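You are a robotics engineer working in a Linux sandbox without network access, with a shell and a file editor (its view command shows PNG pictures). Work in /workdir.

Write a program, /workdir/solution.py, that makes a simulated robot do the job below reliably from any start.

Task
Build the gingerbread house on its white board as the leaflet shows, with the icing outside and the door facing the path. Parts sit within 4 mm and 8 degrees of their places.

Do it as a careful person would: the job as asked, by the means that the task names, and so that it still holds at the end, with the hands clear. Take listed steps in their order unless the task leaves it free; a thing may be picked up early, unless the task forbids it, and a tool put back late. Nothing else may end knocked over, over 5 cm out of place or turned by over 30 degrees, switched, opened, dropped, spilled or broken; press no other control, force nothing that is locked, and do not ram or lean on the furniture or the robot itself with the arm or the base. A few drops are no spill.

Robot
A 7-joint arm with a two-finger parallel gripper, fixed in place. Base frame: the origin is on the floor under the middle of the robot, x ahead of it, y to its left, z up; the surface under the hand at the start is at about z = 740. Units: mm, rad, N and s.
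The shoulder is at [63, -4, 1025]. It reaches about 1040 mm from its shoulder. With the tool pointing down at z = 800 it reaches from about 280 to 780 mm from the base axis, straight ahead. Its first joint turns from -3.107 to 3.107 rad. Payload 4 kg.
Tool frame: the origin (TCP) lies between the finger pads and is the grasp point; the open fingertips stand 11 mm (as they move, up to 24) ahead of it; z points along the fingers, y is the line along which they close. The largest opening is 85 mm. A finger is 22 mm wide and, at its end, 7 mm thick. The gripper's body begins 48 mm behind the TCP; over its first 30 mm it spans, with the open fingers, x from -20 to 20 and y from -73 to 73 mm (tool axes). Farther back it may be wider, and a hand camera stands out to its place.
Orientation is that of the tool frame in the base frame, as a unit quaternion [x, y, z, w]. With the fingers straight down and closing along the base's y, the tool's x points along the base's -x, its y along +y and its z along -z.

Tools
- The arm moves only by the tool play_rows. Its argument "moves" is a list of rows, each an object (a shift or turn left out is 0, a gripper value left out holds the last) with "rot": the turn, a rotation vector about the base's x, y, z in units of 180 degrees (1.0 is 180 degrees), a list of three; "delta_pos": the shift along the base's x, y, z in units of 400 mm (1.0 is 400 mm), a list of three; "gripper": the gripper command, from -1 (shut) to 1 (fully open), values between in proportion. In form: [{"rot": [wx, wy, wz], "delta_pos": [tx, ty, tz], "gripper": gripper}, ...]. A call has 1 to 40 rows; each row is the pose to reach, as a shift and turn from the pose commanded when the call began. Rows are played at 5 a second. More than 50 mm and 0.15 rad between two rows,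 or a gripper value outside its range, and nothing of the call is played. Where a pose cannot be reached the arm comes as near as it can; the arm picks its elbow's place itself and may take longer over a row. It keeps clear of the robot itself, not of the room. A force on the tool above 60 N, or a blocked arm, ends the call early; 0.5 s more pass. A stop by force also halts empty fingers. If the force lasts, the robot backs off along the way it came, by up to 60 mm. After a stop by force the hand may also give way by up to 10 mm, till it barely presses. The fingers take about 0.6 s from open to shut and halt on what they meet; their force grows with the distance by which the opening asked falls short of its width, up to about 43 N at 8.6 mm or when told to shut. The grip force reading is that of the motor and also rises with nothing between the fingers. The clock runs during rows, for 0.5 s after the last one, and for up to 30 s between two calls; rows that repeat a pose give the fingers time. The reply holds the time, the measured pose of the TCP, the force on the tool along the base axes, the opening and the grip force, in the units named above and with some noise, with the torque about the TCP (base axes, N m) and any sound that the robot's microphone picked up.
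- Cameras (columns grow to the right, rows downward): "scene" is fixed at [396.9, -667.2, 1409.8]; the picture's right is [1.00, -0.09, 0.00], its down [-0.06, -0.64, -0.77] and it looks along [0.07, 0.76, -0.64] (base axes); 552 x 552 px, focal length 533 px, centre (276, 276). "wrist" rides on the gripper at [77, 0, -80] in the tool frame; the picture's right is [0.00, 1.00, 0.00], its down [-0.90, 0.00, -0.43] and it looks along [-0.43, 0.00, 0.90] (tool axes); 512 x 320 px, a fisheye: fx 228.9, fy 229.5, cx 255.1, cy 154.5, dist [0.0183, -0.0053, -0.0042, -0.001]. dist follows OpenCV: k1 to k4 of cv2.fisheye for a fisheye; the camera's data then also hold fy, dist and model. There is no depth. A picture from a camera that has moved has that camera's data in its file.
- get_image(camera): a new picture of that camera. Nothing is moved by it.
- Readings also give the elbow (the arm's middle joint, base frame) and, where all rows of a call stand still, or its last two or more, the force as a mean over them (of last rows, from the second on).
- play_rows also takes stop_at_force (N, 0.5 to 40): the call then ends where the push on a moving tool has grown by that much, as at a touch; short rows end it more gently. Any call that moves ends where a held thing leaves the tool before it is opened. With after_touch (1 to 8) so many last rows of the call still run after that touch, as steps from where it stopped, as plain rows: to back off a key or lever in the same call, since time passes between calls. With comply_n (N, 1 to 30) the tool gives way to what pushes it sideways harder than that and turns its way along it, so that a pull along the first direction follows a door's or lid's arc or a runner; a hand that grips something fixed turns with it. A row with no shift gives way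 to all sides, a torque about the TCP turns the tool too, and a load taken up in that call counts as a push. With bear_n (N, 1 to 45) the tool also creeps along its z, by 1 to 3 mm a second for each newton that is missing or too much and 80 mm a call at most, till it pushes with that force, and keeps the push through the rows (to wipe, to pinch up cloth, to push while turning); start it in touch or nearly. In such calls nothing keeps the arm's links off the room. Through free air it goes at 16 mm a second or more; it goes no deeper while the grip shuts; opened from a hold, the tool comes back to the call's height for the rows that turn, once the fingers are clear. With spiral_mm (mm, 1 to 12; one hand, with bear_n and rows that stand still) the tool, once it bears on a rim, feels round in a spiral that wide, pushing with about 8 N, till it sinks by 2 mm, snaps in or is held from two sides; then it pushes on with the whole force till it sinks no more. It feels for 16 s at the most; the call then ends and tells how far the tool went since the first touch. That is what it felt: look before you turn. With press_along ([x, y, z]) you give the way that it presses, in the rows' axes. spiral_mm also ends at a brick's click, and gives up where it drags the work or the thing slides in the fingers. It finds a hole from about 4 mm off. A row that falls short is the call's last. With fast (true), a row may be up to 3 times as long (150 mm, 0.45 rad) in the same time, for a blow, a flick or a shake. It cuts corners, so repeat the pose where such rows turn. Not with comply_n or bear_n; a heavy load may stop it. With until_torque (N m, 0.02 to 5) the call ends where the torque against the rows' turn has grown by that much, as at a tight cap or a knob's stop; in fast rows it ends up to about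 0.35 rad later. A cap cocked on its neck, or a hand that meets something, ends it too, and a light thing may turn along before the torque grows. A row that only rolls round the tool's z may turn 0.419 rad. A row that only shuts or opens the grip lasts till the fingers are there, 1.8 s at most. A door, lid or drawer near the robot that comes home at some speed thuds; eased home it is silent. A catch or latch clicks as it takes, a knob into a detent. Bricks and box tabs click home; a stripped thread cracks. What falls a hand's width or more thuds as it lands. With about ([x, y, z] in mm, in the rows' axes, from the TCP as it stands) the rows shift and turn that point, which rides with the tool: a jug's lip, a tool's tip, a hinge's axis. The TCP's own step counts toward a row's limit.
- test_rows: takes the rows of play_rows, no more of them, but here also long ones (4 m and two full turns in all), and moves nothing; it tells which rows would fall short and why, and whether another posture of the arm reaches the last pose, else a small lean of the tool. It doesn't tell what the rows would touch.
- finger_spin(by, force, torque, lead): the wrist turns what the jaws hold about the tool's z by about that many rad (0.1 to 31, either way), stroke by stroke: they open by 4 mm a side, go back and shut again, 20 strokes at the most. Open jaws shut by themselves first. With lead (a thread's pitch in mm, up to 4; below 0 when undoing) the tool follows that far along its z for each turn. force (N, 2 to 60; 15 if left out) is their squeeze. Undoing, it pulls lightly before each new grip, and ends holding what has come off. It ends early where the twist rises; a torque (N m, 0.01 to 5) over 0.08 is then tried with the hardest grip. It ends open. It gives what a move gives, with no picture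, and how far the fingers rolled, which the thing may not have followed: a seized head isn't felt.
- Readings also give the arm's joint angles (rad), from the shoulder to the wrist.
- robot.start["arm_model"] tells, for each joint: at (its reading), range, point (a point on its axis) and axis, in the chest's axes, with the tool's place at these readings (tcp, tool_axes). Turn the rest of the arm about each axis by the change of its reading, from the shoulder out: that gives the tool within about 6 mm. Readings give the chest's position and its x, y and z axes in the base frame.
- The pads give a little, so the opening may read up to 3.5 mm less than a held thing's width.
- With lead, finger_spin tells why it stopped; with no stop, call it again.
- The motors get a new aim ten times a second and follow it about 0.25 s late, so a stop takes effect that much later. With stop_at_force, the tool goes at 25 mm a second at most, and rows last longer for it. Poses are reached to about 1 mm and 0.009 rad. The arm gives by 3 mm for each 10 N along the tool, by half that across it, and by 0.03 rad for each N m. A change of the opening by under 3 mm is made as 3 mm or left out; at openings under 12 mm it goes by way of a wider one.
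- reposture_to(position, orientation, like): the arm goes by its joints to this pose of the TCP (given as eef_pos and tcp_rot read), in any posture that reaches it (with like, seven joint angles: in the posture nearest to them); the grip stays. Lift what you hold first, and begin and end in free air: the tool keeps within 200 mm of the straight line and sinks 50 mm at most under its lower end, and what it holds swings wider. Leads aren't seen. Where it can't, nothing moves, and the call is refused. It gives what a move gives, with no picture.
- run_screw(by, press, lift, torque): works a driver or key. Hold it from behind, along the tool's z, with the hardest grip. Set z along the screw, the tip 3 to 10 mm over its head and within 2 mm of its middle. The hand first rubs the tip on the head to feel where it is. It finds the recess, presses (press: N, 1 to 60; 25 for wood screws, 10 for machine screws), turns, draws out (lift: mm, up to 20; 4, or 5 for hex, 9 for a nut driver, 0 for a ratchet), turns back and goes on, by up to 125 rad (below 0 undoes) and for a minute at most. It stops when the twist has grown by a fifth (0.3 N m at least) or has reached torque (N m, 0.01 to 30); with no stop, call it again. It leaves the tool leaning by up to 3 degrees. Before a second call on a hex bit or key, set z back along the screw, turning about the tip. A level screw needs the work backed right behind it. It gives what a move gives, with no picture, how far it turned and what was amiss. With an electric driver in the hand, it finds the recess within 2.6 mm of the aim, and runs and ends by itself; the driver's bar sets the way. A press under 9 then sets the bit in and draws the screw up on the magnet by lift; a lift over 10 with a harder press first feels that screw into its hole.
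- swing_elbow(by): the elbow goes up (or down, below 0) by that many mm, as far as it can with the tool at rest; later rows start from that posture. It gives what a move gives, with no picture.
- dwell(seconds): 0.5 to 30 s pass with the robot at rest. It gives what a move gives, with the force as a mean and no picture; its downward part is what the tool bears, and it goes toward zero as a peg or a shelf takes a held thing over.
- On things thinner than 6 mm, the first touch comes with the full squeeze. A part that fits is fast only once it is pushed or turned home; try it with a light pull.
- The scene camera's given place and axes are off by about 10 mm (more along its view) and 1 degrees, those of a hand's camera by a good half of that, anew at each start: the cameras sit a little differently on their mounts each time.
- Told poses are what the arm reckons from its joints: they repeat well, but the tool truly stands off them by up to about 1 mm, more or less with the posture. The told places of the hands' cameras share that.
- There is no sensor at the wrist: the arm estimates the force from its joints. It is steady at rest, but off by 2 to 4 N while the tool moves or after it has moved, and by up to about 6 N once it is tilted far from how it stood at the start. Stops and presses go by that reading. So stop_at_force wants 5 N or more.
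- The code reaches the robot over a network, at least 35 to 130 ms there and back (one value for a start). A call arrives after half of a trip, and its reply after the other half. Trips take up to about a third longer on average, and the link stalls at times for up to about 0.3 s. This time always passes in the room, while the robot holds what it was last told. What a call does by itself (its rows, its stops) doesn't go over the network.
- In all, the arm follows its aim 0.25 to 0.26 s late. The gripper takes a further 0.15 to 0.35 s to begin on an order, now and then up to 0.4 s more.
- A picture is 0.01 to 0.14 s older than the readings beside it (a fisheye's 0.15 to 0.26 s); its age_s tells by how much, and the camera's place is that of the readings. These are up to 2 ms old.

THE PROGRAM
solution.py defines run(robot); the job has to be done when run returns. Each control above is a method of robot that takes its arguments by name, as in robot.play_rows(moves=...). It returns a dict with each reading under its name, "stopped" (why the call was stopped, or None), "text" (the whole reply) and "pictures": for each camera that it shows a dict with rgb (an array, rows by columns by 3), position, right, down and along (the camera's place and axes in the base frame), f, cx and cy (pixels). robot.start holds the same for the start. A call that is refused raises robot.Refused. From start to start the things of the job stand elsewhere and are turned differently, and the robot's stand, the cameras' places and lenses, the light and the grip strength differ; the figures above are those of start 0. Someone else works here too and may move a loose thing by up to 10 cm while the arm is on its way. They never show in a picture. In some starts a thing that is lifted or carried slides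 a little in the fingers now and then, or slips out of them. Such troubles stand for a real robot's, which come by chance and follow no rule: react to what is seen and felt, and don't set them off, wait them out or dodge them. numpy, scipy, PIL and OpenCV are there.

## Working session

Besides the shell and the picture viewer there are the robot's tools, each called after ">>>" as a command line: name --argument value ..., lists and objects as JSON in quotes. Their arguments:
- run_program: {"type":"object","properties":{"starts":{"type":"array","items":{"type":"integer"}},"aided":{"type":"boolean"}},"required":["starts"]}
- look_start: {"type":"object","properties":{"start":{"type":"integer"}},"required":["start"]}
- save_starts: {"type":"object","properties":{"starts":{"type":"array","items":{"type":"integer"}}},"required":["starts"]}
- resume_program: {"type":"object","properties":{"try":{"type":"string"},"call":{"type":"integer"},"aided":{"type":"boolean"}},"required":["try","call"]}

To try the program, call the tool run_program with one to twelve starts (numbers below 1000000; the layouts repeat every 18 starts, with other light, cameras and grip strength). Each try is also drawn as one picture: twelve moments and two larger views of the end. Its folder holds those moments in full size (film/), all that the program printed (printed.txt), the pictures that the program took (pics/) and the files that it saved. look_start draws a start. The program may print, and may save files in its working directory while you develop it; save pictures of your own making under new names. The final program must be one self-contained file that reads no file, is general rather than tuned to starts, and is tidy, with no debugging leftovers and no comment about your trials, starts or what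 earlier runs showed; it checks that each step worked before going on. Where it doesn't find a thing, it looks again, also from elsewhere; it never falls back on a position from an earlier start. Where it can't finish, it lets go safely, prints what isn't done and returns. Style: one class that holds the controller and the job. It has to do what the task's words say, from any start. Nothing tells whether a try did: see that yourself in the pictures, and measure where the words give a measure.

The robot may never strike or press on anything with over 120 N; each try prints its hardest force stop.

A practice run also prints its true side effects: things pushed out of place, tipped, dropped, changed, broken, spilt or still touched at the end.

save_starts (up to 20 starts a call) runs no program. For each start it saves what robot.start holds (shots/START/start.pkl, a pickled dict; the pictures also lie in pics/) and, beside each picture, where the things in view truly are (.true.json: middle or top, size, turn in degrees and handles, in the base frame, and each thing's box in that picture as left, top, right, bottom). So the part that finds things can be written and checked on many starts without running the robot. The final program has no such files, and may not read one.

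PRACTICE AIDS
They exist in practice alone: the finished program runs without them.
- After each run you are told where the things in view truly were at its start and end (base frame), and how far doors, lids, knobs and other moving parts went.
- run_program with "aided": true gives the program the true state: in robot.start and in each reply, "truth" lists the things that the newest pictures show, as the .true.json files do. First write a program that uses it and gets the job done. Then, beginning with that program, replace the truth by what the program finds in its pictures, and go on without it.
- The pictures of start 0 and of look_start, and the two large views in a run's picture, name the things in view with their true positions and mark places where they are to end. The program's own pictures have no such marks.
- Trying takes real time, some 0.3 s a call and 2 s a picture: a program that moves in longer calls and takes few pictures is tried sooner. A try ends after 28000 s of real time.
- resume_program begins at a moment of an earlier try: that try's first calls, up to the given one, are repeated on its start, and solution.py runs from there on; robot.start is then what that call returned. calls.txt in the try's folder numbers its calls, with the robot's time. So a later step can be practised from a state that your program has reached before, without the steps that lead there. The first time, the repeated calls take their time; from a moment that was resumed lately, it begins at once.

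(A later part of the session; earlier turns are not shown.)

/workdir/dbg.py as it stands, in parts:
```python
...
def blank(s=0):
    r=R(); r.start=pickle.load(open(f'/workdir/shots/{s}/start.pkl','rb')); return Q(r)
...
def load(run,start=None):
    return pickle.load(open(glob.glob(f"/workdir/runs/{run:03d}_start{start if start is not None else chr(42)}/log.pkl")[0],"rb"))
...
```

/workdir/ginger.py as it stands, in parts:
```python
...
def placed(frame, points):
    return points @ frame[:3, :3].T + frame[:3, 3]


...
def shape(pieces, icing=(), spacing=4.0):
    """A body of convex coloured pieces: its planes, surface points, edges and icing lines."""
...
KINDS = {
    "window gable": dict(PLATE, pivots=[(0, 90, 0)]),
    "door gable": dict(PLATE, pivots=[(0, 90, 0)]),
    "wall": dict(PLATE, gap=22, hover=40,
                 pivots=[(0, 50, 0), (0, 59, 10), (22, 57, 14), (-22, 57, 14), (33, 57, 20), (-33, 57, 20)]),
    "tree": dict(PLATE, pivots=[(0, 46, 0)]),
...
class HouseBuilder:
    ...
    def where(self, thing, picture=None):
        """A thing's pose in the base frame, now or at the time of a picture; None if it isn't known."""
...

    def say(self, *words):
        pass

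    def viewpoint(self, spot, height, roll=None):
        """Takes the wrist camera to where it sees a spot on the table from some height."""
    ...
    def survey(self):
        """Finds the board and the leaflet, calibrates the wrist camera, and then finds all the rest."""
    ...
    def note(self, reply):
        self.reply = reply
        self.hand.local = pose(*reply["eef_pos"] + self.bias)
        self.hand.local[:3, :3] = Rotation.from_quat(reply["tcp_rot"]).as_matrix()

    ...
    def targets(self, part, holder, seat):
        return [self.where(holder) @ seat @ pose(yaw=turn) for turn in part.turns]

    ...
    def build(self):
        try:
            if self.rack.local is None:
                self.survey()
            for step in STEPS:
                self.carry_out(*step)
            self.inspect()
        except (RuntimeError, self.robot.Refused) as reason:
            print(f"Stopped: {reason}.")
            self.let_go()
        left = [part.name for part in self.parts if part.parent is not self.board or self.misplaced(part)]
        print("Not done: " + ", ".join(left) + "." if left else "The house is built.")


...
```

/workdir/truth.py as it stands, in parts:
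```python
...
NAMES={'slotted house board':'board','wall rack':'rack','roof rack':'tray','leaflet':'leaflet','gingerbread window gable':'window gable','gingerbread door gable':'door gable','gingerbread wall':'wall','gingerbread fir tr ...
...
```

```bash
cd /workdir && sed -n 1028,1045p ginger.py; echo ------; cat dev.py; echo ------; cat dbg.py; echo ------; cat ev.py; echo -----; cat show.py; echo -----; cat slides.py; echo ----; cat ed.py; ls runs | tail -50; ls runs/$(ls runs | tail -1)
```

```text
            yield SimpleNamespace(tool=tool, gap=part.gap + extra, release=part.width + 11 + extra, price=price)

    def options(self, part, source, targets):
        """The grasps with which the arm can both take a part and set it at one of the targets, the easiest first."""
        found = []
        for grasp in self.grasps(part):
            price = grasp.price + max(strain(source @ pose(z=z) @ grasp.tool) for z in (0, part.hover)) / 2
            for number, target in enumerate(targets if np.isfinite(price) else []):
                total = price + max(strain(target @ pose(z=z) @ grasp.tool) for z in (0, part.foot + 25))
                if np.isfinite(total):
                    roll = arm_joints(target @ grasp.tool)[6] - arm_joints(source @ grasp.tool)[6]
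                    found.append(SimpleNamespace(**dict(vars(grasp), price=total + 1.5 * abs(roll), target=number)))
        return sorted(found, key=lambda grasp: grasp.price)

    def plan(self, part, targets):
        """The easiest such grasp that also keeps the hand off everything else, or None."""
        source, points = self.where(part), self.obstacles(part)
        for grasp in self.options(part, source, targets):
------
import ginger,pickle,traceback,sys,time,copy,os,json,glob
import numpy as np
from ginger import *
from truth import NAMES,tpose
np.set_printoptions(suppress=True,precision=2,linewidth=200)
def p6(T): return np.r_[T[:3,3],Rotation.from_matrix(T[:3,:3]).as_euler('xyz',degrees=True)]
class Counted:
    def __init__(s,robot): s._r=robot; s.n=0; s.start=robot.start; s.Refused=robot.Refused
    def __getattr__(s,k):
        f=getattr(s._r,k)
        def g(**kw):
            s.n+=1; o=f(**kw)
            for line in o.get('text','').split('\n'):
                if any(w in line.lower() for w in('sound','heard','thud','click','crack','left','slip')) : print('   TEXT',s.n,line[:200])
            return o
        return g
class Dev(HouseBuilder):
    def __init__(s,robot):
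        s.log=[];s.truth=None;s.t0=time.time();s.last={}
        super().__init__(Counted(robot))
    def state(s):
        return [(None if t.parent is None else getattr(t.parent,'number',-1),t.local) for t in s.things],{k:(e.local,e.white) for k,e in s.eyes.items()},s.bias.copy(),s.pinch.local,s.opening,[(t.seat,t.anchor) for t in s.things],{k:(getattr(h,'number',None),l) for k,(h,l) in s.origins.items()}
    def look(s,camera='wrist'):
        o=s.robot.get_image(camera=camera); d=o['pictures'][camera]
        f=sys._getframe(1); h=s.held()
        while f.f_code.co_name=='check': f=f.f_back
        pic=s.develop(camera,d)
        d=dict(d); d['rgb']=np.asarray(d['rgb'],np.uint8)
        s.log.append(dict(tag=f.f_code.co_name,call=s.robot.n,camera=camera,data=d,truth=o.get('truth'),reply={k:v for k,v in s.reply.items() if k not in('pictures','truth')},state=s.state()))
        print(f"#{len(s.log)-1} c{s.robot.n} t={s.reply['clock']:.0f} {f.f_code.co_name} {camera} real={time.time()-s.t0:.0f} q={np.array(s.reply['joint angles']).round(1)}")
        for t in o.get('truth') or []:
            n=NAMES.get(t['name'])
            if n is None: continue
            c=[x for x in s.things if x.name==n and s.where(x) is not None]
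            if not c or n=='leaflet': continue
            x=min(c,key=lambda x:np.linalg.norm(placed(s.where(x),x.shape.centre)-t['centre']))
            e=placed(s.where(x),x.shape.centre)-t['centre']
            if x is h or np.linalg.norm(e)>4 and np.linalg.norm(e-s.last.get(x.number,0))>2: print('     TRUTH',n,t['centre'],t['yaw'],t['tilt'],'mine-true',e.round(1))
            s.last[x.number]=e
        return pic
    def say(s,*w):
        o=[]
        for x in w:
            if isinstance(x,SimpleNamespace): o.append(x.name)
            elif isinstance(x,np.ndarray) and x.shape==(4,4): o.append(str(p6(x)))
            elif isinstance(x,np.ndarray) and x.shape==(6,): o.append(str(np.r_[x[:3],np.degrees(x[3:])]))
            elif isinstance(x,float): o.append(f'{x:.2f}')
            elif isinstance(x,list): o.append(str(np.array(x)))
            else: o.append(str(x).replace('\n',' | '))
        print('  ',*o)
def run(robot):
    out=sys.stdout; sys.stdout=open('dev.txt','w',buffering=1)
    b=Dev(robot)
    if robot.start['clock']>1:
        r,i=json.load(open('/workdir/resume.json'))
        e=pickle.load(open(f'/workdir/runs/{r}/log.pkl','rb'))[i]
        th,eyes,b.bias,b.pinch.local,b.opening,more,orig=e['state']; b.origins={k:(None if h is None else b.things[h],l) for k,(h,l) in orig.items()}; b.robot.n=e['call']
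        for t,(p,l),(t.seat,t.anchor) in zip(b.things,th,more): t.parent=None if p is None else b.hand if p==-1 else b.things[p]; t.local=l
        for k,(l,w) in eyes.items(): b.eyes[k].local=l; b.eyes[k].white=w
    try:
        if os.path.exists('/workdir/hook.py'): exec(open('/workdir/hook.py').read(),dict(globals(),b=b,robot=b.robot))
        else: b.build()
    except Exception: traceback.print_exc(file=sys.stdout); b.look()
    b.look('scene')
    pickle.dump(b.log,open('log.pkl','wb'))
    sys.stdout.flush(); sys.stdout=out
    print(*[l for l in open('dev.txt').read().split('\n') if l[:1] not in '# '][-3:])
------
import pickle,glob,sys
from ginger import *
import ginger
from truth import *
np.set_printoptions(suppress=True,precision=2,linewidth=200)
def p6(T): return np.r_[T[:3,3],Rotation.from_matrix(T[:3,:3]).as_euler('xyz',degrees=True)]
def o6(x): return np.r_[x[:3],np.degrees(x[3:])]
def draw(m,pic,things=None,s=3,crop=None,reach=2):
    im=np.clip(pic.rgb[...,::-1]*200,0,255).astype(np.uint8); im=cv2.resize(im,None,fx=s,fy=s,interpolation=cv2.INTER_CUBIC)
    if things is None: things=[t for t in m.things if m.where(t) is not None]
    k=m.marks(pic,things,reach) if things else None
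    if k is not None:
        met=(k.merit*(np.abs(k.spot)<1)).max(1)>0.2
        for p,tr,ok in zip(k.pixels,k.trust,met):
            cv2.circle(im,tuple((((p+.5)*s-.5)*16).astype(int)),int(16*1.2),(255,0,0) if not ok else (0,255,255) if tr<1 else (0,200,0),-1,cv2.LINE_AA,4)
    if crop: im=im[int(crop[1]*s):int(crop[3]*s),int(crop[0]*s):int(crop[2]*s)]
    return im
def sheet(ims,nc,name='v/a.png'):
    H=max(i.shape[0] for i in ims);W=max(i.shape[1] for i in ims)
    ims=[np.pad(i,((0,H-i.shape[0]),(0,W-i.shape[1]),(0,0))) for i in ims]
    while len(ims)%nc: ims.append(ims[0]*0)
    cv2.imwrite(name,np.vstack([np.hstack(ims[i:i+nc]) for i in range(0,len(ims),nc)]))
class R: pass
class Q(HouseBuilder):
    def say(s,*w):
        o=[]
        for x in w:
            if isinstance(x,SimpleNamespace): o.append(x.name)
            elif isinstance(x,np.ndarray) and x.shape==(4,4): o.append(str(p6(x)))
            elif isinstance(x,np.ndarray) and x.shape==(6,): o.append(str(o6(x)))
            elif isinstance(x,float): o.append(f'{x:.2f}')
            elif isinstance(x,list): o.append(str(np.array(x)))
            else: o.append(str(x))
        print('  ',*o)
def blank(s=0):
    r=R(); r.start=pickle.load(open(f'/workdir/shots/{s}/start.pkl','rb')); return Q(r)
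def world(s,truth=True):
    m=blank(s); T=layout(s)
    if truth:
        for t in m.things:
            if t.parent is None and t.name in T: t.local=T[t.name].pop(0)
    m.p0={k:m.develop(k,v) for k,v in m.robot.start['pictures'].items()}
    return m
def load(run,start=None):
    return pickle.load(open(glob.glob(f"/workdir/runs/{run:03d}_start{start if start is not None else chr(42)}/log.pkl")[0],"rb"))
def restore(m,e,state=True):
    m.note(e['reply'])
    th,eyes,mount=e['state'][:3]
    if state:
        for t,(p,l) in zip(m.things,th):
            t.parent=None if p is None else m.hand if p==-1 else m.things[p]; t.local=l
        for k,(l,w) in eyes.items(): m.eyes[k].local=l; m.eyes[k].white=w
    if state and len(e['state'])>5:
        m.bias=mount.copy()
        for t,(t.seat,t.anchor) in zip(m.things,e['state'][5]): pass
    elif state:
        for t in m.things: t.seat=t.anchor=t.local
    if state and len(e['state'])>3: m.pinch.local,m.opening=e['state'][3:5]
    return m.develop(e['camera'],e['data'])
def show(run,start,idx,nc=2,s=2,over=True,crop=None):
    L=load(run,start); m=blank(0); ims=[]
    for i in idx:
        p=restore(m,L[i]); ims.append(draw(m,p,None if over else [],s=s,crop=crop)); cv2.putText(ims[-1],str(i),(5,25),0,.8,(0,255,255),2)
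    sheet(ims,nc)
if __name__=='__main__':
    a=sys.argv; idx=[int(x) for x in a[3].split(',')]
    show(int(a[1]),int(a[2]),idx,nc=2 if len(idx)<=4 else 3,s=2 if len(idx)<=4 else 1.25,over=len(a)<5)
------
import sys,re,glob
run=int(sys.argv[1])
for s in sys.argv[2:]:
    f=glob.glob(f'runs/{run:03d}_start{s}/dev.txt')[0]
    print('=====',f); cur=''; shown=True
    for l in open(f):
        l=l.rstrip()
        if l.startswith('#'):
            cur=' '.join(l.split()[:4]); shown=False
            continue
        w=l.split()
        if not w: continue
        keep=w[0] in('search','survey','carry','shift','straighten','dropped','TEXT','no','Stopped:','Not','The','Traceback','File') or (w[0]=='choose' and 'True' in l) or not l.startswith(' ')
        if w[0]=='short': keep=True; l=re.sub(r'stopped in row (\d+): the force on the tool changed by as much.*got','touch',l)
        if w[0]=='track':
            m=re.search(r'track (\w+) ([\d.]+) ([\d.]+)',l); keep=float(m[2])<0.62 and float(m[2])>0 or 0<float(m[3])<0.44
        if w[0]=='present':
            m=re.search(r'([\d.]+) ([\d.]+) \[',l); keep=float(m[1])+float(m[2])<1.3
        if w[0]=='sunk':
            v=[float(x) for x in re.search(r'\[(.*?)\]',l)[1].split()]; keep=v[2]>2.5
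        if w[0]=='carry': l=l.split('[')[0]
        if keep:
            print(('' if shown else cur).ljust(26),re.sub(r'\s+',' ',l)[:150]); shown=True
-----
from dbg import *
# show.py run:start:idx ...   (first arg 'no' = without overlay)
a=sys.argv[1:]; over=True
if a[0]=='no': over=False; a=a[1:]
m=blank(0); ims=[]; cache={}
s=2 if len(a)<=4 else 1.25
for x in a:
    r,st,i=map(int,x.split(':'))
    if (r,st) not in cache: cache={(r,st):load(r,st)}
    p=restore(m,cache[r,st][i]); ims.append(draw(m,p,None if over else [],s=s)); cv2.putText(ims[-1],x,(5,25),0,.8,(0,255,255),2)
sheet(ims,2 if len(a)<=4 else 3)
-----
from dbg import *
import sys,re
m=blank(0)
def events(run,s):
    L=load(run,s); prev=None; out=[]
    for i,e in enumerate(L):
        th=e['state'][0]; held=[k for k,(p,l) in enumerate(th) if p==-1]
        if not held or e['camera']!='wrist': prev=None; continue
        part=m.things[held[0]]; d=e['data']
        told=pose(*d['position']); told[:3,:3]=np.array([d['right'],d['down'],d['along']]).T
        tool=told@np.linalg.inv(CAMERA)
        mine=placed(tool@th[held[0]][1],part.shape.centre)
        c=[t for t in e['truth'] or [] if NAMES.get(t['name'])==part.name]
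        if not c: out.append((i,e['tag'],part.name,'unseen')); continue
        t=min(c,key=lambda t:np.linalg.norm(mine-t['centre']))
        loc=placed(np.linalg.inv(tool),np.array(t['centre'],float))
        if prev is None or prev[0]!=held[0]: t0=e['reply']['clock']; z0=tool[2,3]
        elif np.linalg.norm(loc-prev[1])>2.2:
            out.append((i,e['tag'],part.name,'moved',(loc-prev[1]).round(0).tolist(),'t %.0f-%.0f'%(prev[2]-t0,e['reply']['clock']-t0),'z %.0f-%.0f'%(prev[3]-z0,tool[2,3]-z0),'tilt',t['tilt'],'gap',e['reply']['finger_gap'],'F',prev[4]))
        prev=(held[0],loc,e['reply']['clock'],tool[2,3],e['reply']['gripper_force'])
    return out
if __name__=='__main__':
  for a in sys.argv[1:]:
    for f in sorted(glob.glob(f'runs/{int(a):03d}_start*/log.pkl')):
        s=int(re.search(r'start(\d+)',f)[1])
        for o in events(int(a),s): print(a,s,*o)
----
class Ed:
    def __init__(s,f='ginger.py'): s.f=f; s.s=open(f).read()
    def rep(s,a,b,n=1):
        assert s.s.count(a)==n,(s.s.count(a),a)
        s.s=s.s.replace(a,b)
    def between(s,a,b,new):
        i=s.s.index(a); j=s.s.index(b,i) if b else len(s.s)
        s.s=s.s[:i]+new+s.s[j:]
    def __enter__(s): return s
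    def __exit__(s,t,*a):
        if t is None: open(s.f,'w').write(s.s)
002_start14
003_start14
004_start14
005_start0
006_start0
007_start0
008_start0
009_start0
010_start0
011_start0
011_start1
012_start1
013_start1
014_start1
015_start1
016_start1
017_start10
017_start11
017_start13
017_start2
017_start3
017_start4
017_start7
017_start9
018_start9
019_start12
019_start2
019_start5
019_start8
020_start5
021_start18
021_start19
021_start22
021_start24
021_start25
021_start27
021_start28
021_start29
021_start31
021_start33
021_start34
021_start35
calls.txt
dev.txt
film
film.png
log.pkl
pics
printed.txt
solution.py
```

```bash
cd /workdir && cat > mkfinal.py <<'E'
import re,ast,sys
s=open('ginger.py').read()
s=s.replace('''    def say(self, *words):
        pass

''','')
s=s.replace('''            if self.rack.local is None:
                self.survey()
''','''            self.survey()
''')
s=re.sub(r'\n *self\.say\(.*\)(?=\n)','',s)
assert 'say(' not in s
t=ast.parse(s)
out=sys.argv[1] if len(sys.argv)>1 else 'final.py'
open(out,'w').write(s)
print(out,len(s.split('\n')),'lines; too long:',[i+1 for i,l in enumerate(s.split('\n')) if len(l)>120])
# unused locals / names
for f in ast.walk(t):
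    if isinstance(f,ast.FunctionDef):
        st={n.id for n in ast.walk(f) if isinstance(n,ast.Name) and isinstance(n.ctx,ast.Store)}|{a.arg for a in f.args.args}
        ld={n.id for n in ast.walk(f) if isinstance(n,ast.Name) and isinstance(n.ctx,ast.Load)}
        u=st-ld-{'_','self'}
        if u: print('unused in',f.name,u)
        if len(re.findall(r'\b'+f.name+r'\b',s))<2 and f.name not in('run','__init__'): print('never called',f.name)
for n in t.body:
    if isinstance(n,ast.Assign):
        for x in ast.walk(n.targets[0]):
            if isinstance(x,ast.Name) and len(re.findall(r'\b'+x.id+r'\b',s))<2: print('unused const',x.id)
E
python mkfinal.py; cat truth.py; python ev.py 21 19 31 27
```

```text
final.py 1296 lines; too long: [150, 497, 714, 840, 1034]
unused in survey {'shares'}
unused in put {'grasp'}
import json,glob,pickle,numpy as np
from ginger import *
NAMES={'slotted house board':'board','wall rack':'rack','roof rack':'tray','leaflet':'leaflet','gingerbread window gable':'window gable','gingerbread door gable':'door gable','gingerbread wall':'wall','gingerbread fir tree':'tree','gingerbread roof':'roof','gingerbread chimney':'chimney','peppermint stick':'stick'}
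CZ={'board':-10,'rack':-8,'tray':-8,'window gable':50.6,'door gable':50.6,'wall':26.5,'tree':28,'roof':12,'chimney':27.5,'stick':35}
def tpose(t):
    n=NAMES[t['name']]; c=t['centre']
    if n=='leaflet': return pose(c[0],c[1],740,yaw=t['yaw'])@pose(y=-96.5)
    return pose(*c,yaw=t['yaw'])@pose(z=-CZ[n])
def layout(s):
    T={};seen=[]
    for f in sorted(glob.glob(f'/workdir/shots/{s}/pics/*.true.json')):
        d=json.load(open(f)); d=d if isinstance(d,list) else d.get('things',d)
        for t in d:
            k=(t['name'],tuple(t['centre']))
            if k not in seen: seen.append(k); T.setdefault(NAMES[t['name']],[]).append(tpose(t))
    if 'rack' not in T: T['rack']=[T['door gable'][0]@pose(y=-60)]
    if 'tray' not in T:
        a,b=T['stick']; m=a.copy(); m[:3,3]=(a[:3,3]+b[:3,3])/2; m[2,3]=756; T['tray']=[m@pose(y=-125)]
    return T
===== runs/021_start19/dev.txt
#0 c2 t=4 find              search board 1.00 0.69 [507.32 162.91 754. -0.02 0.07 103.03]
                            search leaflet 0.66 0.66 [794.59 194.05 735.69 -0.01 -0.01 -82.82]
#4 c12 t=34 survey          search roof 0.93 0.90 [ 585.67 -200.16 754.81 -0.77 0.22 85.41]
                            search roof 0.88 0.91 [ 439.86 -170.14 756.52 -0.51 -0.44 -164.9 ]
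                            search tray 0.85 0.81 [ 547.57 -128.45 757.05 -0.01 -0.03 -87.61]
                            search chimney 0.93 0.93 [815.21 -88.47 740.01 0. -0.01 -48.24]
#5 c14 t=44 survey          search rack 0.86 0.70 [543.94 442.38 753.7 0.03 -0.02 -83.76]
                            survey [0.88 0.9 0.92 0.76 0.92 0.84 0.97] [ 2.49 3.67 -6.22 0.1 0.47 0.01]
                            carry window gable 27.21 
#7 c21 t=68 reach           choose tree [0.29 0.29 0.39 0.55] True [-0.58 0.14 -0.14 -6.99 -0.12 -0.07]
#9 c25 t=72 take            choose window gable [0.36 0.35 0.32 0.37 0.32 0.77 0.78 0.71 0.59] True [ -0.2 0.04 -18.44 -0.05 -0.3 0.45]
#10 c29 t=79 release        carry window gable 26.64 
#18 c51 t=112 release       carry wall 1.68 
#19 c54 t=118 approach      choose tree [0.24 0.85 0.79 0.22] True [ 0.7 -0.32 0.12 7.45 0.12 0.13]
#27 c75 t=151 release       carry wall 28.95 
#34 c91 t=184 approach      choose window gable [0.18 0.18 0.39 0.65] True [ 0.05 -0.15 0.07 -6.02 -0.04 -0.06]
#38 c103 t=207 release      straighten window gable [ 0.05 -0.15 0.07 -6.02 -0.04 -0.06] 0.03
#39 c106 t=213 approach     choose window gable [0.46 0.87 0.13 0.32] True [-0.05 -0.06 -0.13 6.06 -0.01 0.01]
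#43 c116 t=226 release      carry wall 28.96 
#50 c132 t=256 approach     choose window gable [0.19 0.19 0.37 0.58] True [-0.03 -0.15 0.08 -6.01 -0.07 -0.06]
#54 c144 t=280 release      straighten window gable [-0.03 -0.15 0.08 -6.01 -0.07 -0.06] 0.03
#55 c148 t=296 approach     choose window gable [0.34 0.89 0.2 0.29] True [ 0.43 0.04 -0.08 5.74 0.28 0.03]
#59 c158 t=310 release      carry wall 28.96 
#66 c175 t=348 approach     choose window gable [0.18 0.18 0.23 0.59] True [ 0.13 -0.14 0.07 -6.08 0. -0.05]
#70 c187 t=371 release      present wall 0.55 0.63 [-0.09 -0.04 0.02 -0.49 -0.06 0.22]
                            straighten window gable [ 0.13 -0.14 0.07 -6.08 0. -0.05] 0.04
#71 c191 t=388 approach     choose window gable [0.33 0.89 0.22 0.31] True [ 0.18 0.01 -0.08 5.82 0.16 -0.09]
#75 c201 t=401 release      carry wall 28.95 
#82 c218 t=440 approach     choose window gable [0.19 0.19 0.35 0.61] True [-0.12 -0.14 0.07 -6.09 -0.11 -0.06]
#85 c225 t=455 put          short touch [-1.5 0.3 1.4] [ 1.61 0.69 7.76 0.04 0.16 -0.12]
#86 c228 t=459 sink         sunk wall [-0.5 0.41 8.27 -0.01 0.16 -0.19] [-1.5 0.3 1.4]
#87 c233 t=469 release      straighten window gable [-0.12 -0.14 0.07 -6.09 -0.11 -0.06] 0.03
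#88 c237 t=485 approach     choose window gable [0.34 0.88 0.24 0.31] True [ 0.53 0.25 -0.07 5.73 0.28 -0.02]
#92 c247 t=499 release      carry wall 28.95 
#97 c260 t=526 take         choose wall [0.09 0.12 0.17 0.08 0.78 0.83 0.83 0.07 0.08] True [ -0.23 0.02 -16.85 -0.24 -0.33 -0.05]
#98 c264 t=533 release      carry wall 28.95 
#104 c278 t=557 approach    choose window gable [0.2 0.2 0.37 0.6 ] True [ 0.06 -0.16 0.08 -6. -0.04 -0.07]
#108 c290 t=580 release     straighten window gable [ 0.06 -0.16 0.08 -6. -0.04 -0.07] 0.04
#109 c294 t=597 approach    choose window gable [0.29 0.87 0.21 0.29] True [ 0.35 0.06 -0.07 5.65 0.23 -0.28]
#113 c304 t=610 release     carry wall 28.95 
#120 c321 t=649 approach    choose window gable [0.18 0.18 0.41 0.56] True [ 0.02 -0.17 0.08 -5.93 -0.06 -0.07]
#124 c333 t=672 release     straighten window gable [ 0.02 -0.17 0.08 -5.93 -0.06 -0.07] 0.03
#125 c337 t=689 approach    choose window gable [0.29 0.87 0.16 0.3 ] True [ 0.51 0.11 -0.06 5.57 0.28 -0.4 ]
#129 c347 t=702 release     carry wall 28.95 
#136 c364 t=740 approach    choose window gable [0.21 0.21 0.21 0.6 ] True [ 0.2 -0.18 0.08 -5.86 0.02 -0.07]
#140 c376 t=765 release     present wall 0.64 0.64 [ 0.18 0.01 -0.01 -0.43 -0.01 0.1 ]
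                            straighten window gable [ 0.2 -0.18 0.08 -5.86 0.02 -0.07] 0.04
#141 c379 t=771 approach    choose window gable [0.47 0.89 0.14 0.5 ] True [-0.07 0.12 -0.14 5.87 -0.01 -0.37]
#145 c389 t=784 release     carry wall 28.96 
#152 c405 t=812 approach    choose window gable [0.18 0.18 0.38 0.49] True [ 0.08 -0.18 0.09 -5.89 -0.03 -0.07]
#156 c417 t=836 release     present wall 0.57 0.62 [ 0.05 -0.1 0.03 -0.44 -0. 0.17]
                            straighten window gable [ 0.08 -0.18 0.09 -5.89 -0.03 -0.07] 0.03
#157 c421 t=852 approach    choose window gable [0.31 0.88 0.22 0.33] True [ 0.4 -0.19 -0.1 5.59 0.23 -0.34]
#161 c431 t=865 release     carry wall 28.96 
#167 c446 t=900 approach    choose wall [0.16 0.48 0.48 0.46 0.04 0.02 0.09 0.12 0.12] True [-0.16 0.08 -5.04 -0.38 -0.08 0.09]
#169 c451 t=908 put         choose window gable [0.19 0.19 0.4 0.61] True [ 0.2 -0.15 0.08 -5.99 0.02 -0.06]
                            short touch [-1.4 1.9 2.9] [ 0.76 -0.22 6.52 -0.18 0.04 -0.29]
#170 c454 t=912 sink        sunk wall [ 0.23 -0.12 5.69 0.08 0.04 -0.08] [-1.4 1.9 2.9]
                            short touch [-0.9 -0.3 2.1] [ 1.11 0.5 5.93 -0.11 0.29 -0.08]
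#171 c457 t=918 sink        sunk wall [-0.44 0.72 5.84 0.1 0.17 0. ] [-0.9 -0.3 2.1]
#172 c460 t=924 sink        sunk wall [ 2.85 -0.27 3.33 -0.34 -0.57 0.19] [-4.7 -0.1 10.7]
#173 c463 t=930 release     straighten window gable [ 0.2 -0.15 0.08 -5.99 0.02 -0.06] 0.04
#174 c466 t=940 approach    choose window gable [0.36 0.86 0.13 0.36] True [-0.07 0.05 -0.18 6.08 -0.02 -0.14]
#178 c476 t=953 release     carry door gable 13.27 
#179 c480 t=968 approach    choose tree [0.36 0.36 0.25 0.59] True [ 0.3 -0.25 0.07 -5.87 -0. -0.01]
#185 c495 t=998 put         choose door gable [0.36 0.35 0.6 0.61 0.3 0.38 0.29 0.19 0.27] True [ 0.4 0.02 -7.7 -0.09 0.43 0.39]
#186 c500 t=1007 release    carry roof 1.57 
#195 c525 t=1048 release    carry roof 2.36 
#204 c551 t=1098 release    carry chimney 15.98 
#211 c567 t=1124 approach   choose chimney [0.13 0.74 0.74 0.08 0.09 0.1 0.08 0.08 0.36] True [ 0.25 -0.1 -2.59 0.09 -1.21 0.23]
#213 c575 t=1139 release    carry tree 3.56 
#214 c578 t=1144 approach   track rack 0.61 0.66 [-0.5 -1.83 -0.22 -0.07 0.02 -0.23]
#216 c582 t=1149 approach   choose tree [0.22 0.48 0.16 0.22] True [-0.9 0.52 0.01 4.92 -0.06 -0.12]
#218 c588 t=1158 find       search rack 0.65 0.63 [544.99 440.32 757.93 0.05 -0.01 -83.77]
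                            carry tree 3.57 
#224 c602 t=1186 approach   choose tree [0.56 0.83 0.84 0.83 0.24 0. 0.06 0.05 0.03] True [ 0.08 0.01 -5.82 0.01 -0.04 0.03]
#227 c612 t=1202 release    carry tree 3.96 
#236 c638 t=1258 release    carry stick 0.01 
#245 c662 t=1299 release    carry stick 0.32 
#255 c688 t=1340 inspect   The house is built.
===== runs/021_start31/dev.txt
#0 c2 t=4 find              search board 0.99 0.70 [580.77 130.77 767.55 -0.04 0.05 -8.45]
                            search leaflet 0.50 0.73 [758.13 117.46 745.17 -0.01 0.01 -90.37]
#4 c10 t=31 survey          search roof 0.90 0.91 [ 557.52 -144.46 757. -0.63 -0.54 -96.81]
                            search roof 0.86 0.89 [ 417.06 -112.92 756.24 -0.62 0.6 7.02]
                            search tray 0.84 0.78 [ 519.01 -138.53 755.68 -0.05 -0.03 -97.07]
                            search chimney 0.88 0.94 [ 762.5 -167.46 739.88 0. -0.01 -51.02]
#5 c12 t=40 survey          search rack 0.75 0.73 [472. 363.03 754.7 0.02 -0.07 -87.18]
                            survey [0.85 0.9 0.84 0.8 0.9 0.8 0.93] [-4.41 -3.23 9.15 -0.35 -0.18 0.81]
                            carry window gable 2.26 
#13 c35 t=92 release        carry wall 0.46 
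#22 c59 t=131 release       carry wall 29.62 
#31 c84 t=178 release       carry door gable 2.82 
#34 c92 t=191 reach         track rack 0.58 0.64 [ 0.1 -0.05 -0.05 0.06 0.05 -0.07]
#39 c103 t=210 put          short touch [1.8 0.2 1.6] [-0.99 -0.04 11.47 -0.02 0.01 -0.09]
#40 c106 t=214 sink         sunk door gable [ 0.69 -0.27 10.65 0.09 0.09 0.01] [1.8 0.2 1.6]
                            short touch [ 3.1 -1.7 1.9] [-2.07 0.18 10.76 -0.13 0.08 -0.02]
#41 c109 t=221 sink         choose door gable [0.31 0.49 0.5 0.51 0.17 0.14 0.18 0.23 0.11] True [-0.06 0.02 -6.67 -0.09 -0.12 0.03]
#42 c112 t=226 release      carry roof 7.55 
#51 c137 t=263 release      carry roof 31.97 
#61 c166 t=314 release      carry chimney 25.43 
#69 c186 t=348 put          choose door gable [0.33 0.33 0.56 0.28] True [-0.04 0.1 0.02 5.9 -0.03 0.13]
#70 c191 t=358 release      carry tree 3.01 
#77 c207 t=387 approach     choose tree [0.17 0.8 0.79 0.04 0.01 0.05 0.06 0.01 0. ] True [-0. 0. -3.3 -0.03 0.02 -0. ]
#79 c215 t=399 release      carry tree 3.34 
#88 c239 t=441 release      carry stick 0.03 
#97 c264 t=487 release      carry stick 0.39 
#105 c283 t=514 put         track board 0.57 0.71 [-0.61 -0.27 -0.37 0.01 0.04 0.08]
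#109 c294 t=533 inspect    Not done: door gable.
===== runs/021_start27/dev.txt
#0 c2 t=4 find              search board 1.00 0.69 [660.22 41.43 760.99 0.04 -0.19 -12.73]
                            search leaflet 0.53 0.72 [869.95 77.95 741.23 -0.01 -0.02 -86.25]
#4 c12 t=34 survey          search roof 0.90 0.91 [ 508.81 -239.53 755.16 -0.55 -0.42 86.11]
                            search roof 0.87 0.86 [ 653.43 -212.99 754.36 -0.65 -0.24 -93.02]
                            search tray 0.80 0.77 [ 611.95 -211.21 755.47 -0.04 -0.07 -93.41]
                            search chimney 0.72 0.97 [ 882.99 -223.3 739.95 -0. -0. 40.14]
#5 c14 t=43 survey          search rack 0.77 0.73 [610.24 281.22 753.21 -0.18 -0.04 -90.2 ]
                            survey [0.86 0.89 0.9 0.82 0.85 0.81 0.98] [ 6.13 1.89 -4.36 0.59 -0.1 -0.04]
                            carry window gable 24.30 
#13 c37 t=92 release        carry wall 0.26 
#22 c61 t=132 release       carry wall 29.90 
#31 c84 t=174 sink          sunk wall [ 2.57 -0.16 5.87 -0.47 -0.82 0.46] [-0.6 1.9 5.5]
#32 c89 t=184 release       carry door gable 5.26 
#41 c113 t=224 release      present door gable 0.60 0.66 [ 0.13 0.46 -0.05 0.26 0.02 -0.39]
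                            carry roof 12.35 
#50 c138 t=263 release      carry roof 49.94 
#57 c157 t=299 approach     choose roof [0.19 0.19 0.65] True [-0.27 -0.08 5.76 -0.78 0.03 -0.01]
#58 c159 t=305 approach     TEXT 160 heard: thud
                            TEXT 160 stopped in row 6: the held thing left the tool; the commanded pose is now the measured one
                            short stopped in row 6: the held thing left the tool; the commanded pose is now the measured one [-0.3 -0.5 -1.2] [-0.62 0.3 0.28 -0.15 -0.63 0.37]
#59 c161 t=307 approach     dropped roof
#60 c164 t=317 recover      track board 0.61 0.67 [ 2.03 -0.01 -2.91 -0.21 0.09 0.26]
                            present roof 0.24 0.43 [ 0.07 0.2 -1.59 -3.37 0.43 0.01]
#61 c166 t=321 find         search roof 0.93 0.90 [ 522.45 -234.34 754.85 -0.51 -0.26 85.92]
                            straighten roof [-0.27 -0.08 5.76 -0.78 0.03 -0.01] 12.07
#64 c173 t=333 reach        short touch [-1.8 1.5 0.3] [ 1.23 -0.31 6.22 -0.23 -0.3 -0.23]
#66 c180 t=344 release      carry roof 50.91 
#75 c205 t=386 release      carry chimney 57.14 
#76 c208 t=394 approach     track chimney 0.36 0.98 [-0.06 -0.1 0. -0. -0. 1.35]
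#77 c210 t=401 find         search chimney 0.92 0.95 [ 883. -224.36 739.97 0.01 -0.01 41.81]
                            carry chimney 56.26 
#78 c212 t=410 approach     track chimney 0.24 0.99 [ 1.46 0.93 0. -0. 0. 0.68]
#79 c214 t=417 find         search chimney 0.97 0.97 [ 883.05 -224.36 739.95 0.01 -0.01 40.59]
                            carry chimney 57.39 
#80 c216 t=425 approach     track chimney 0.36 0.97 [ 1.18 0.7 0. -0. 0. 1.51]
#81 c218 t=432 find         search chimney 0.94 0.96 [ 882.33 -224.39 739.94 0.01 -0.01 40.25]
                            carry chimney 57.44 
#82 c220 t=440 approach     track chimney 0.36 0.98 [ 1.91 0.31 0. -0. 0. 2.01]
#83 c222 t=447 find         search chimney 0.92 0.96 [ 883.52 -224.53 739.99 0.01 -0. 41.1 ]
                            carry chimney 57.19 
#84 c224 t=455 approach     track chimney 0.36 0.98 [ 0.7 1.18 0. -0. 0. 1.09]
#85 c226 t=462 find         search chimney 0.95 0.97 [ 882.79 -224.31 739.97 0.01 -0.01 40.94]
                            carry chimney 57.11 
#86 c228 t=470 approach     track chimney 0.36 0.97 [ 1.67 0.39 0. -0. 0. 1.34]
#87 c230 t=477 find         search chimney 0.95 0.96 [ 882.6 -224.21 739.98 0.01 -0. 41.78]
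                           Stopped: the chimney doesn't get to its place.
                           Not done: tree, tree, chimney, stick, stick.
```

```bash
cd /workdir && python show.py 21:19:34 21:31:69 21:19:7 21:27:57
```

```text
(no output)
```

View /workdir/v/a.png

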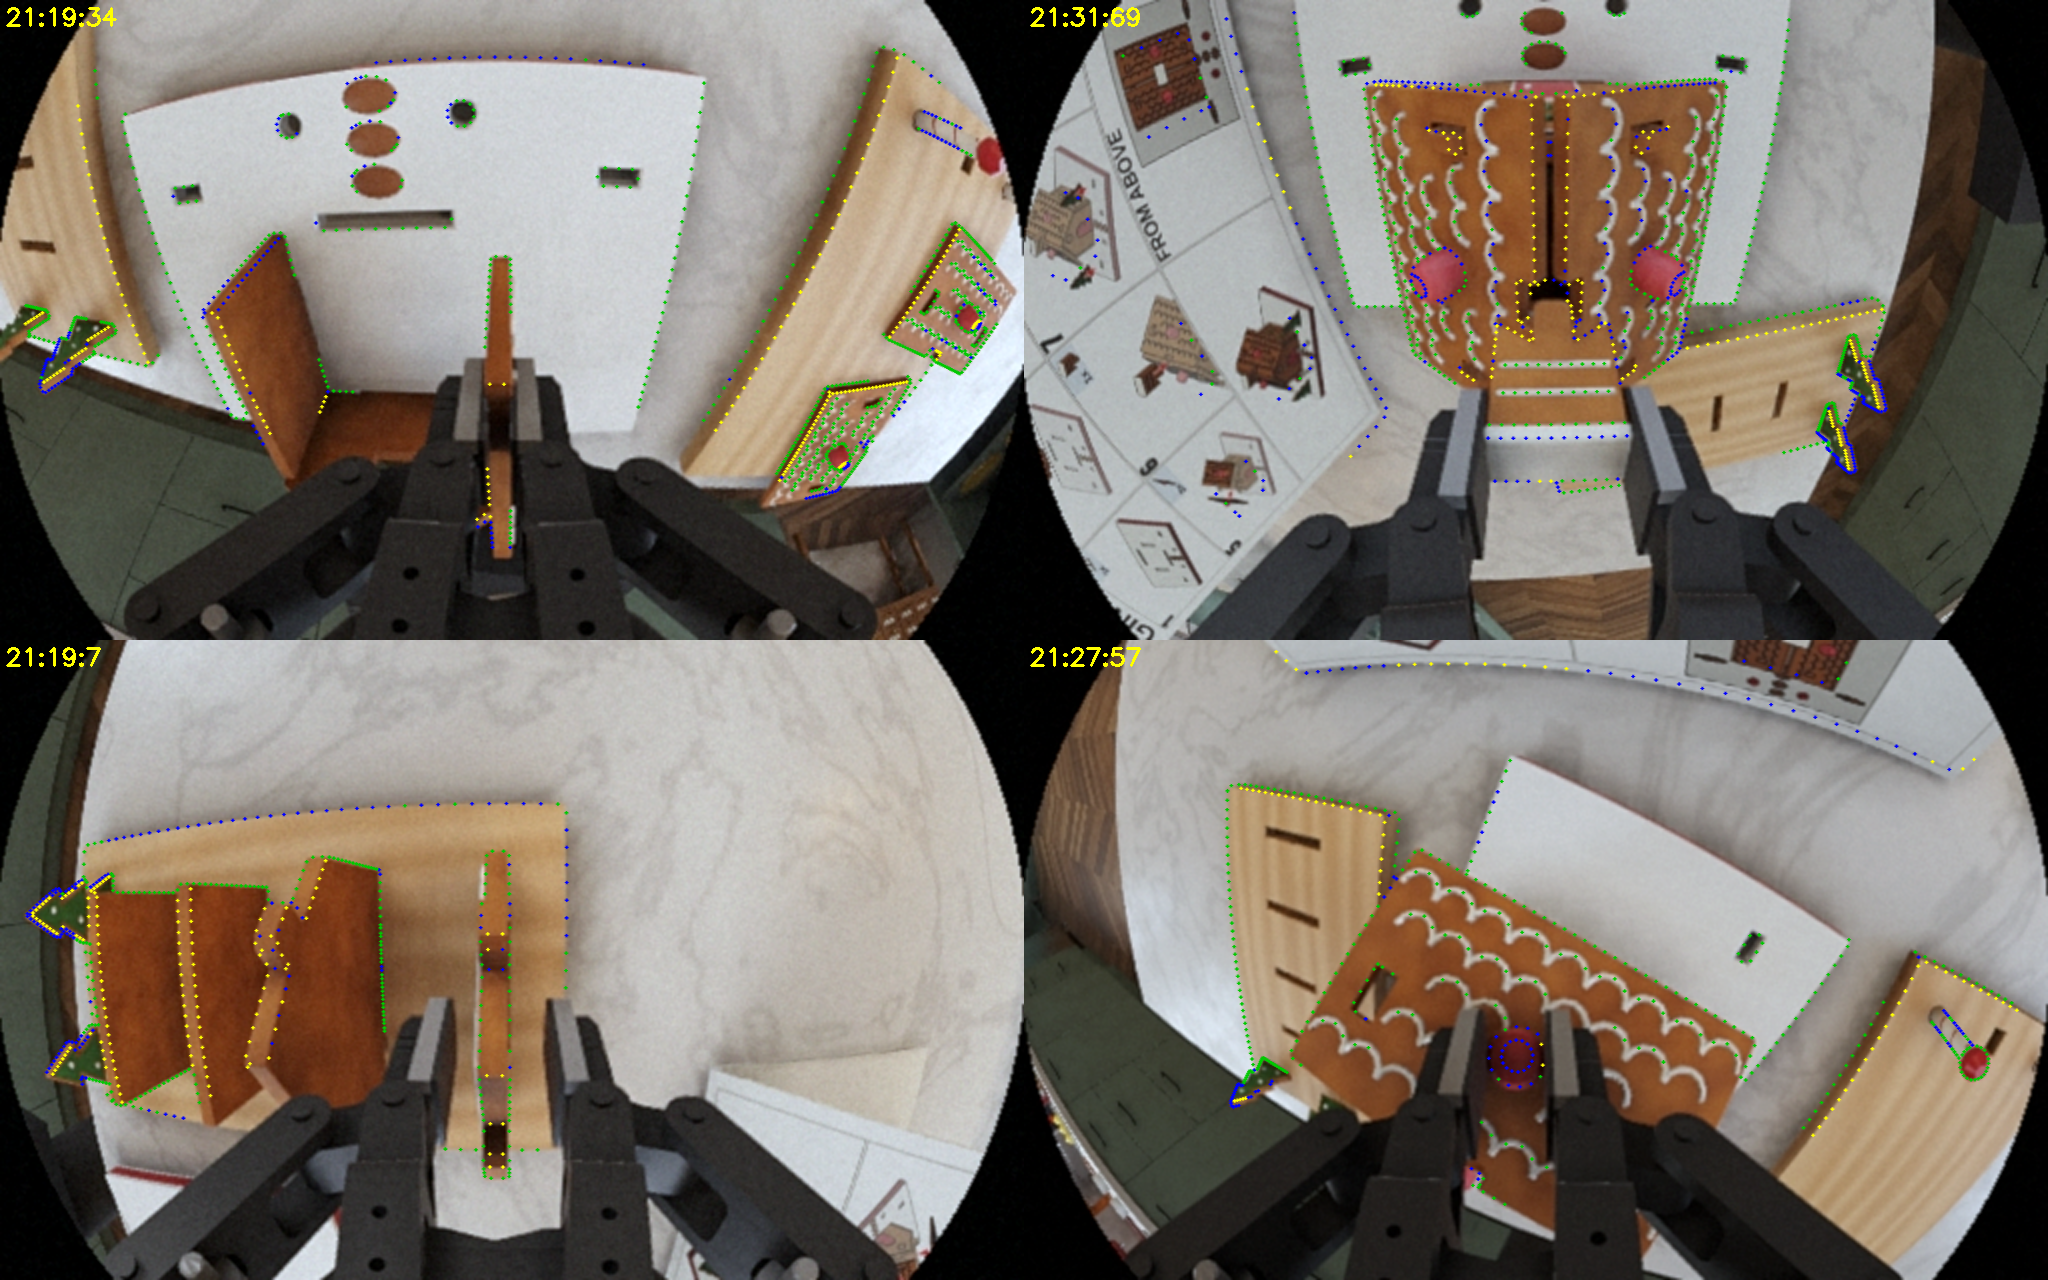

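```bash
cd /workdir && cat > t30.py <<'E'
from dbg import *
import re
m=blank(0)
for f in sorted(glob.glob('runs/0[12][179]_start*/log.pkl')):
    if int(f[5:8])<17: continue
    L=pickle.load(open(f,'rb')); seen={}
    for i,e in enumerate(L):
        if e['camera']!='wrist' or not e['truth']: continue
        th=e['state'][0]
        if any(l is None for p,l in th[:4]): continue
        for t,(p,l) in zip(m.things,th):
            t.parent=None if p is None else m.hand if p==-1 else m.things[p]; t.local=l
        m.note(e['reply'])
        for t in e['truth']:
            n=NAMES.get(t['name'])
            if n not in KINDS: continue
            c=[x for x in m.things if x.name==n and m.where(x) is not None]
            if not c: continue
            x=min(c,key=lambda x:np.linalg.norm(placed(m.where(x),x.shape.centre)-t['centre']))
            if x.parent is m.hand or x.parent is None: continue
            tilt=t['tilt']-(40 if n=='roof' else 0)
            bad=abs(tilt)>2.5
            k=(x.number,x.parent.name)
            if bad!=seen.get(k,False): print(f[5:-8],i,e['tag'],n,x.parent.name,t['tilt'],t['centre'])
            seen[k]=bad
E
python t30.py
```

```text
017_start2 18 put window gable board 7 [680.0, 140.0, 811.0]
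017_start4 18 put window gable board 7 [626.0, 37.0, 811.0]
017_start7 18 put window gable board 7 [547.0, 200.0, 811.0]
019_start12 22 approach window gable board 7 [664.0, 48.0, 811.0]
019_start12 23 recover wall board 8 [628.0, 119.0, 793.0]
019_start12 27 release window gable board 0 [665.0, 55.0, 811.0]
019_start12 73 put wall board 0 [627.0, 119.0, 787.0]
019_start5 61 recover roof board 0 [567.0, -75.0, 768.0]
019_start5 62 find roof board 40 [595.0, 141.0, 851.0]
019_start5 68 approach roof board 23 [553.0, 22.0, 784.0]
019_start5 69 recover roof board 40 [595.0, 141.0, 851.0]
019_start5 69 recover roof board 15 [544.0, 31.0, 768.0]
019_start5 70 find roof board 40 [595.0, 141.0, 851.0]
019_start5 70 find roof board 15 [544.0, 31.0, 768.0]
019_start5 71 find roof board 40 [595.0, 141.0, 851.0]
019_start5 92 sink roof board 43 [593.0, 140.0, 852.0]
019_start5 95 approach roof board 40 [595.0, 140.0, 851.0]
019_start5 99 sink roof board 43 [593.0, 139.0, 852.0]
019_start5 100 approach roof board 40 [594.0, 140.0, 851.0]
019_start5 102 sink roof board 45 [593.0, 139.0, 853.0]
019_start5 105 approach roof board 40 [595.0, 142.0, 851.0]
019_start5 109 sink roof board 43 [594.0, 139.0, 852.0]
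019_start5 110 approach roof board 40 [595.0, 140.0, 851.0]
021_start25 31 release wall board 9 [589.0, 126.0, 794.0]
021_start25 39 put wall board 0 [590.0, 134.0, 787.0]
021_start25 74 recover roof board 0 [586.0, -117.0, 768.0]
021_start25 84 release roof board 40 [582.0, 135.0, 851.0]
021_start27 60 recover roof board 0 [524.0, -233.0, 768.0]
021_start27 61 find roof board 40 [622.0, 74.0, 851.0]
```

```bash
cd /workdir && python slides.py 19 21 | cut -c1-170; grep -h "gripped" runs/021_start25/dev.txt runs/021_start27/dev.txt runs/021_start18/dev.txt | cut -c1-100
```

```text
19 12 22 approach wall moved [-5.0, -0.0, 119.0] t 0-4 z 0-101 tilt 8 gap 0.0 F 32.4
19 2 12 approach window gable moved [-1.0, 3.0, -1.0] t 0-14 z 0-100 tilt 1 gap 6.8 F 30.4
19 2 47 approach roof moved [2.0, -2.0, -1.0] t 2-10 z 27-192 tilt 40 gap 18.0 F 16.0
19 2 64 approach chimney moved [1.0, -2.0, 1.0] t 0-9 z 0-166 tilt 1 gap 18.0 F 30.6
19 5 20 approach window gable moved [-1.0, -0.0, 3.0] t 5-7 z 102-12 tilt 0 gap 6.8 F 33.4
19 5 60 approach roof moved [-36.0, -32.0, 126.0] t 2-7 z 28-127 tilt 0 gap 12.4 F 16.3
19 5 67 take roof moved [-1.0, -1.0, 4.0] t 0-2 z 0-28 tilt 2 gap 17.2 F 16.0
19 5 68 approach roof moved [-69.0, -21.0, 114.0] t 2-8 z 28-197 tilt 40 gap 12.4 F 13.9
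19 5 110 approach chimney moved [-2.0, 1.0, 2.0] t 114-120 z 97-171 tilt 0 gap 18.0 F 33.3
19 5 139 approach tree moved [-0.0, -2.0, 3.0] t 0-13 z 0-132 tilt 1 gap 6.8 F 33.3
21 18 10 approach window gable moved [-22.0, -5.0, 148.0] t 2-4 z 28-149 tilt 1 gap 0.0 F 22.5
21 18 43 take door gable moved [-0.0, -0.0, 25.0] t 0-2 z 0-29 tilt 0 gap 6.7 F 22.7
21 19 9 take window gable moved [-5.0, -0.0, 16.0] t 0-2 z 0-28 tilt 1 gap 6.7 F 29.1
21 19 49 approach wall moved [2.0, 0.0, 2.0] t 2-10 z 28-159 tilt 4 gap 6.7 F 28.7
21 19 97 take wall moved [2.0, 0.0, 16.0] t 0-2 z 0-28 tilt 1 gap 6.7 F 29.1
21 19 135 approach wall moved [1.0, 0.0, 2.0] t 2-10 z 28-158 tilt 2 gap 6.7 F 28.6
21 19 167 approach wall moved [2.0, 0.0, 2.0] t 2-10 z 28-158 tilt 4 gap 6.7 F 28.2
21 19 172 sink wall moved [-2.0, -1.0, -2.0] t 28-35 z 14-12 tilt 2 gap 6.7 F 28.6
21 19 185 put door gable moved [-0.0, -0.0, 5.0] t 18-22 z 39-19 tilt 1 gap 6.7 F 28.5
21 19 192 approach roof moved [-0.0, 0.0, 6.0] t 2-9 z 27-162 tilt 41 gap 17.6 F 17.9
21 19 210 approach chimney moved [1.0, -0.0, 3.0] t 2-7 z 28-193 tilt 1 gap 18.4 F 29.3
21 19 224 approach tree moved [0.0, -0.0, 6.0] t 2-16 z 28-188 tilt 0 gap 6.7 F 28.6
21 24 64 approach chimney moved [-2.0, 0.0, 4.0] t 2-7 z 28-193 tilt 1 gap 18.1 F 35.3
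21 25 27 take wall moved [9.0, -1.0, 20.0] t 0-2 z 0-28 tilt 9 gap 6.8 F 21.9
21 25 45 take roof moved [7.0, 0.0, 34.0] t 0-2 z 0-29 tilt 0 gap 13.2 F 10.2
21 25 52 approach roof moved [-4.0, -15.0, 139.0] t 2-4 z 28-129 tilt 0 gap 12.4 F 10.6
21 25 73 approach roof moved [-38.0, -11.0, 117.0] t 2-4 z 29-119 tilt 0 gap 13.2 F 10.6
21 27 28 approach wall moved [1.0, -1.0, 1.0] t 2-17 z 28-160 tilt 3 gap 6.7 F 39.7
21 27 59 approach roof moved [-14.0, 2.0, 40.0] t 16-17 z 123-33 tilt 0 gap 10.8 F 23.1
21 29 42 approach door gable moved [-2.0, -1.0, -0.0] t 2-15 z 28-129 tilt 0 gap 6.8 F 31.6
21 29 60 approach roof moved [-2.0, -0.0, 4.0] t 2-9 z 28-218 tilt 40 gap 17.6 F 15.6
21 29 69 approach chimney moved [1.0, 2.0, 4.0] t 2-10 z 28-194 tilt 1 gap 18.0 F 31.6
21 29 78 approach tree moved [-2.0, -1.0, 11.0] t 2-15 z 28-189 tilt 1 gap 6.8 F 31.9
21 31 28 approach wall moved [2.0, -2.0, 1.0] t 2-17 z 28-159 tilt 2 gap 6.8 F 34.4
21 31 37 approach door gable moved [1.0, 1.0, 7.0] t 2-9 z 28-158 tilt 1 gap 6.8 F 33.8
21 31 77 approach tree moved [0.0, -0.0, 3.0] t 9-12 z 189-39 tilt 0 gap 6.8 F 34.8
21 34 16 approach window gable moved [1.0, -2.0, 0.0] t 2-11 z 28-129 tilt 0 gap 6.8 F 31.6
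21 34 25 approach wall moved [-3.0, 1.0, 1.0] t 2-15 z 29-128 tilt 0 gap 6.8 F 31.0
21 34 43 approach door gable moved [-2.0, 0.0, -0.0] t 2-9 z 28-128 tilt 0 gap 6.8 F 31.5
21 34 63 approach roof moved [-0.0, -2.0, -1.0] t 2-12 z 28-166 tilt 39 gap 18.0 F 12.1
   gripped window gable 6.80 21.90 [-0.28  0.12  0.91  0.35 -0.25  0.52]
   gripped wall 6.80 21.60 [-0.29 -0.32  0.48 -0.26 -0.   -0.3 ]
   gripped wall 6.80 21.90 [-0.41  0.72  0.06 -0.52  0.23  0.04]
   gripped door gable 6.80 21.80 [-1.04 -0.17 -0.26 -0.06  0.36  0.07]
   gripped roof 18.00 10.20 [-0.57 -0.14 -1.93 -0.48  0.34 -0.36]
   gripped roof 18.00 10.60 [-0.33  0.4  -1.97 -0.16 -0.02  0.18]
   gripped roof 18.00 10.20 [-0.8  -0.35 -1.89  0.14  0.01  0.08]
   gripped roof 18.00 10.00 [ 1.47  0.54 -1.59  0.12  0.18 -0.32]
   gripped roof 18.00 10.30 [ 0.87  0.03 -1.81 -0.06 -0.36  0.07]
   gripped chimney 18.40 21.90 [ 0.21  0.53  0.63  0.06  0.01 -1.58]
   gripped tree 6.80 21.80 [-0.68 -0.67  0.38 -0.58  0.27 -0.04]
   gripped tree 6.80 21.70 [-0.94 -0.9   0.06  0.23  0.36  0.49]
   gripped stick 16.40 6.20 [-0.19  0.54 -0.2   0.31 -0.04 -0.03]
   gripped stick 16.40 6.20 [ 0.44  0.07 -0.2   0.03 -0.07  0.12]
   gripped window gable 6.70 39.80 [ 0.41 -0.17  0.08  0.02 -0.27 -0.1 ]
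   gripped wall 6.70 39.40 [ 0.05 -0.15  0.86 -0.45 -0.05  0.04]
   gripped wall 6.70 38.70 [-0.2   0.21  0.86 -0.25  0.06 -0.16]
   gripped door gable 6.70 38.90 [-1.56 -0.01  0.34  0.37  0.05 -0.58]
   gripped roof 18.00 24.30 [-0.17 -0.03 -2.   -0.12  0.11  0.25]
   gripped roof 17.50 23.20 [ 1.15  0.84 -1.65 -0.23 -0.19 -0.1 ]
   gripped roof 17.50 23.80 [-1.19  0.27 -6.21  0.23  0.3   0.23]
   gripped roof 17.50 24.20 [ 1.17 -0.32 -1.63 -0.13  0.01  0.07]
   gripped window gable 6.70 22.50 [-0.29 -0.26  0.86  0.36 -0.01  0.03]
   gripped window gable 6.70 23.00 [ 0.63 -0.39  0.84  0.08 -0.06  0.16]
   gripped wall 6.70 22.70 [-0.21 -0.03 -0.57  0.06  0.12  0.11]
   gripped wall 6.70 22.50 [ 0.18 -0.17  1.11  0.04 -0.34  0.25]
   gripped door gable 6.70 22.70 [-0.45  0.29  0.38  0.12  0.27 -0.21]
   gripped door gable 6.70 23.20 [-0.83  0.98 -0.03 -0.2   0.29 -0.28]
   gripped roof 17.90 8.70 [-0.24 -0.58 -2.   -0.16  0.16  0.02]
   gripped roof 14.10 1.20 [ 0.71 -0.24 -1.87  0.13 -0.06  0.1 ]
   gripped roof 17.90 8.70 [ 0.5   0.33 -1.95  0.02  0.02  0.  ]
   gripped chimney 18.40 22.80 [ 0.26  0.05 -0.96  0.08  0.09 -0.81]
   gripped tree 6.70 23.20 [-0.88  0.14  0.05 -0.26 -0.06  0.24]
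   gripped tree 6.70 22.80 [-0.19  0.03  0.07 -0.55 -0.52  0.04]
   gripped stick 16.30 5.40 [ 1.14  0.15  0.63  0.12 -0.41  0.07]
   gripped stick 16.30 6.70 [ 0.21 -0.28 -1.23 -0.1  -0.11  0.36]
```

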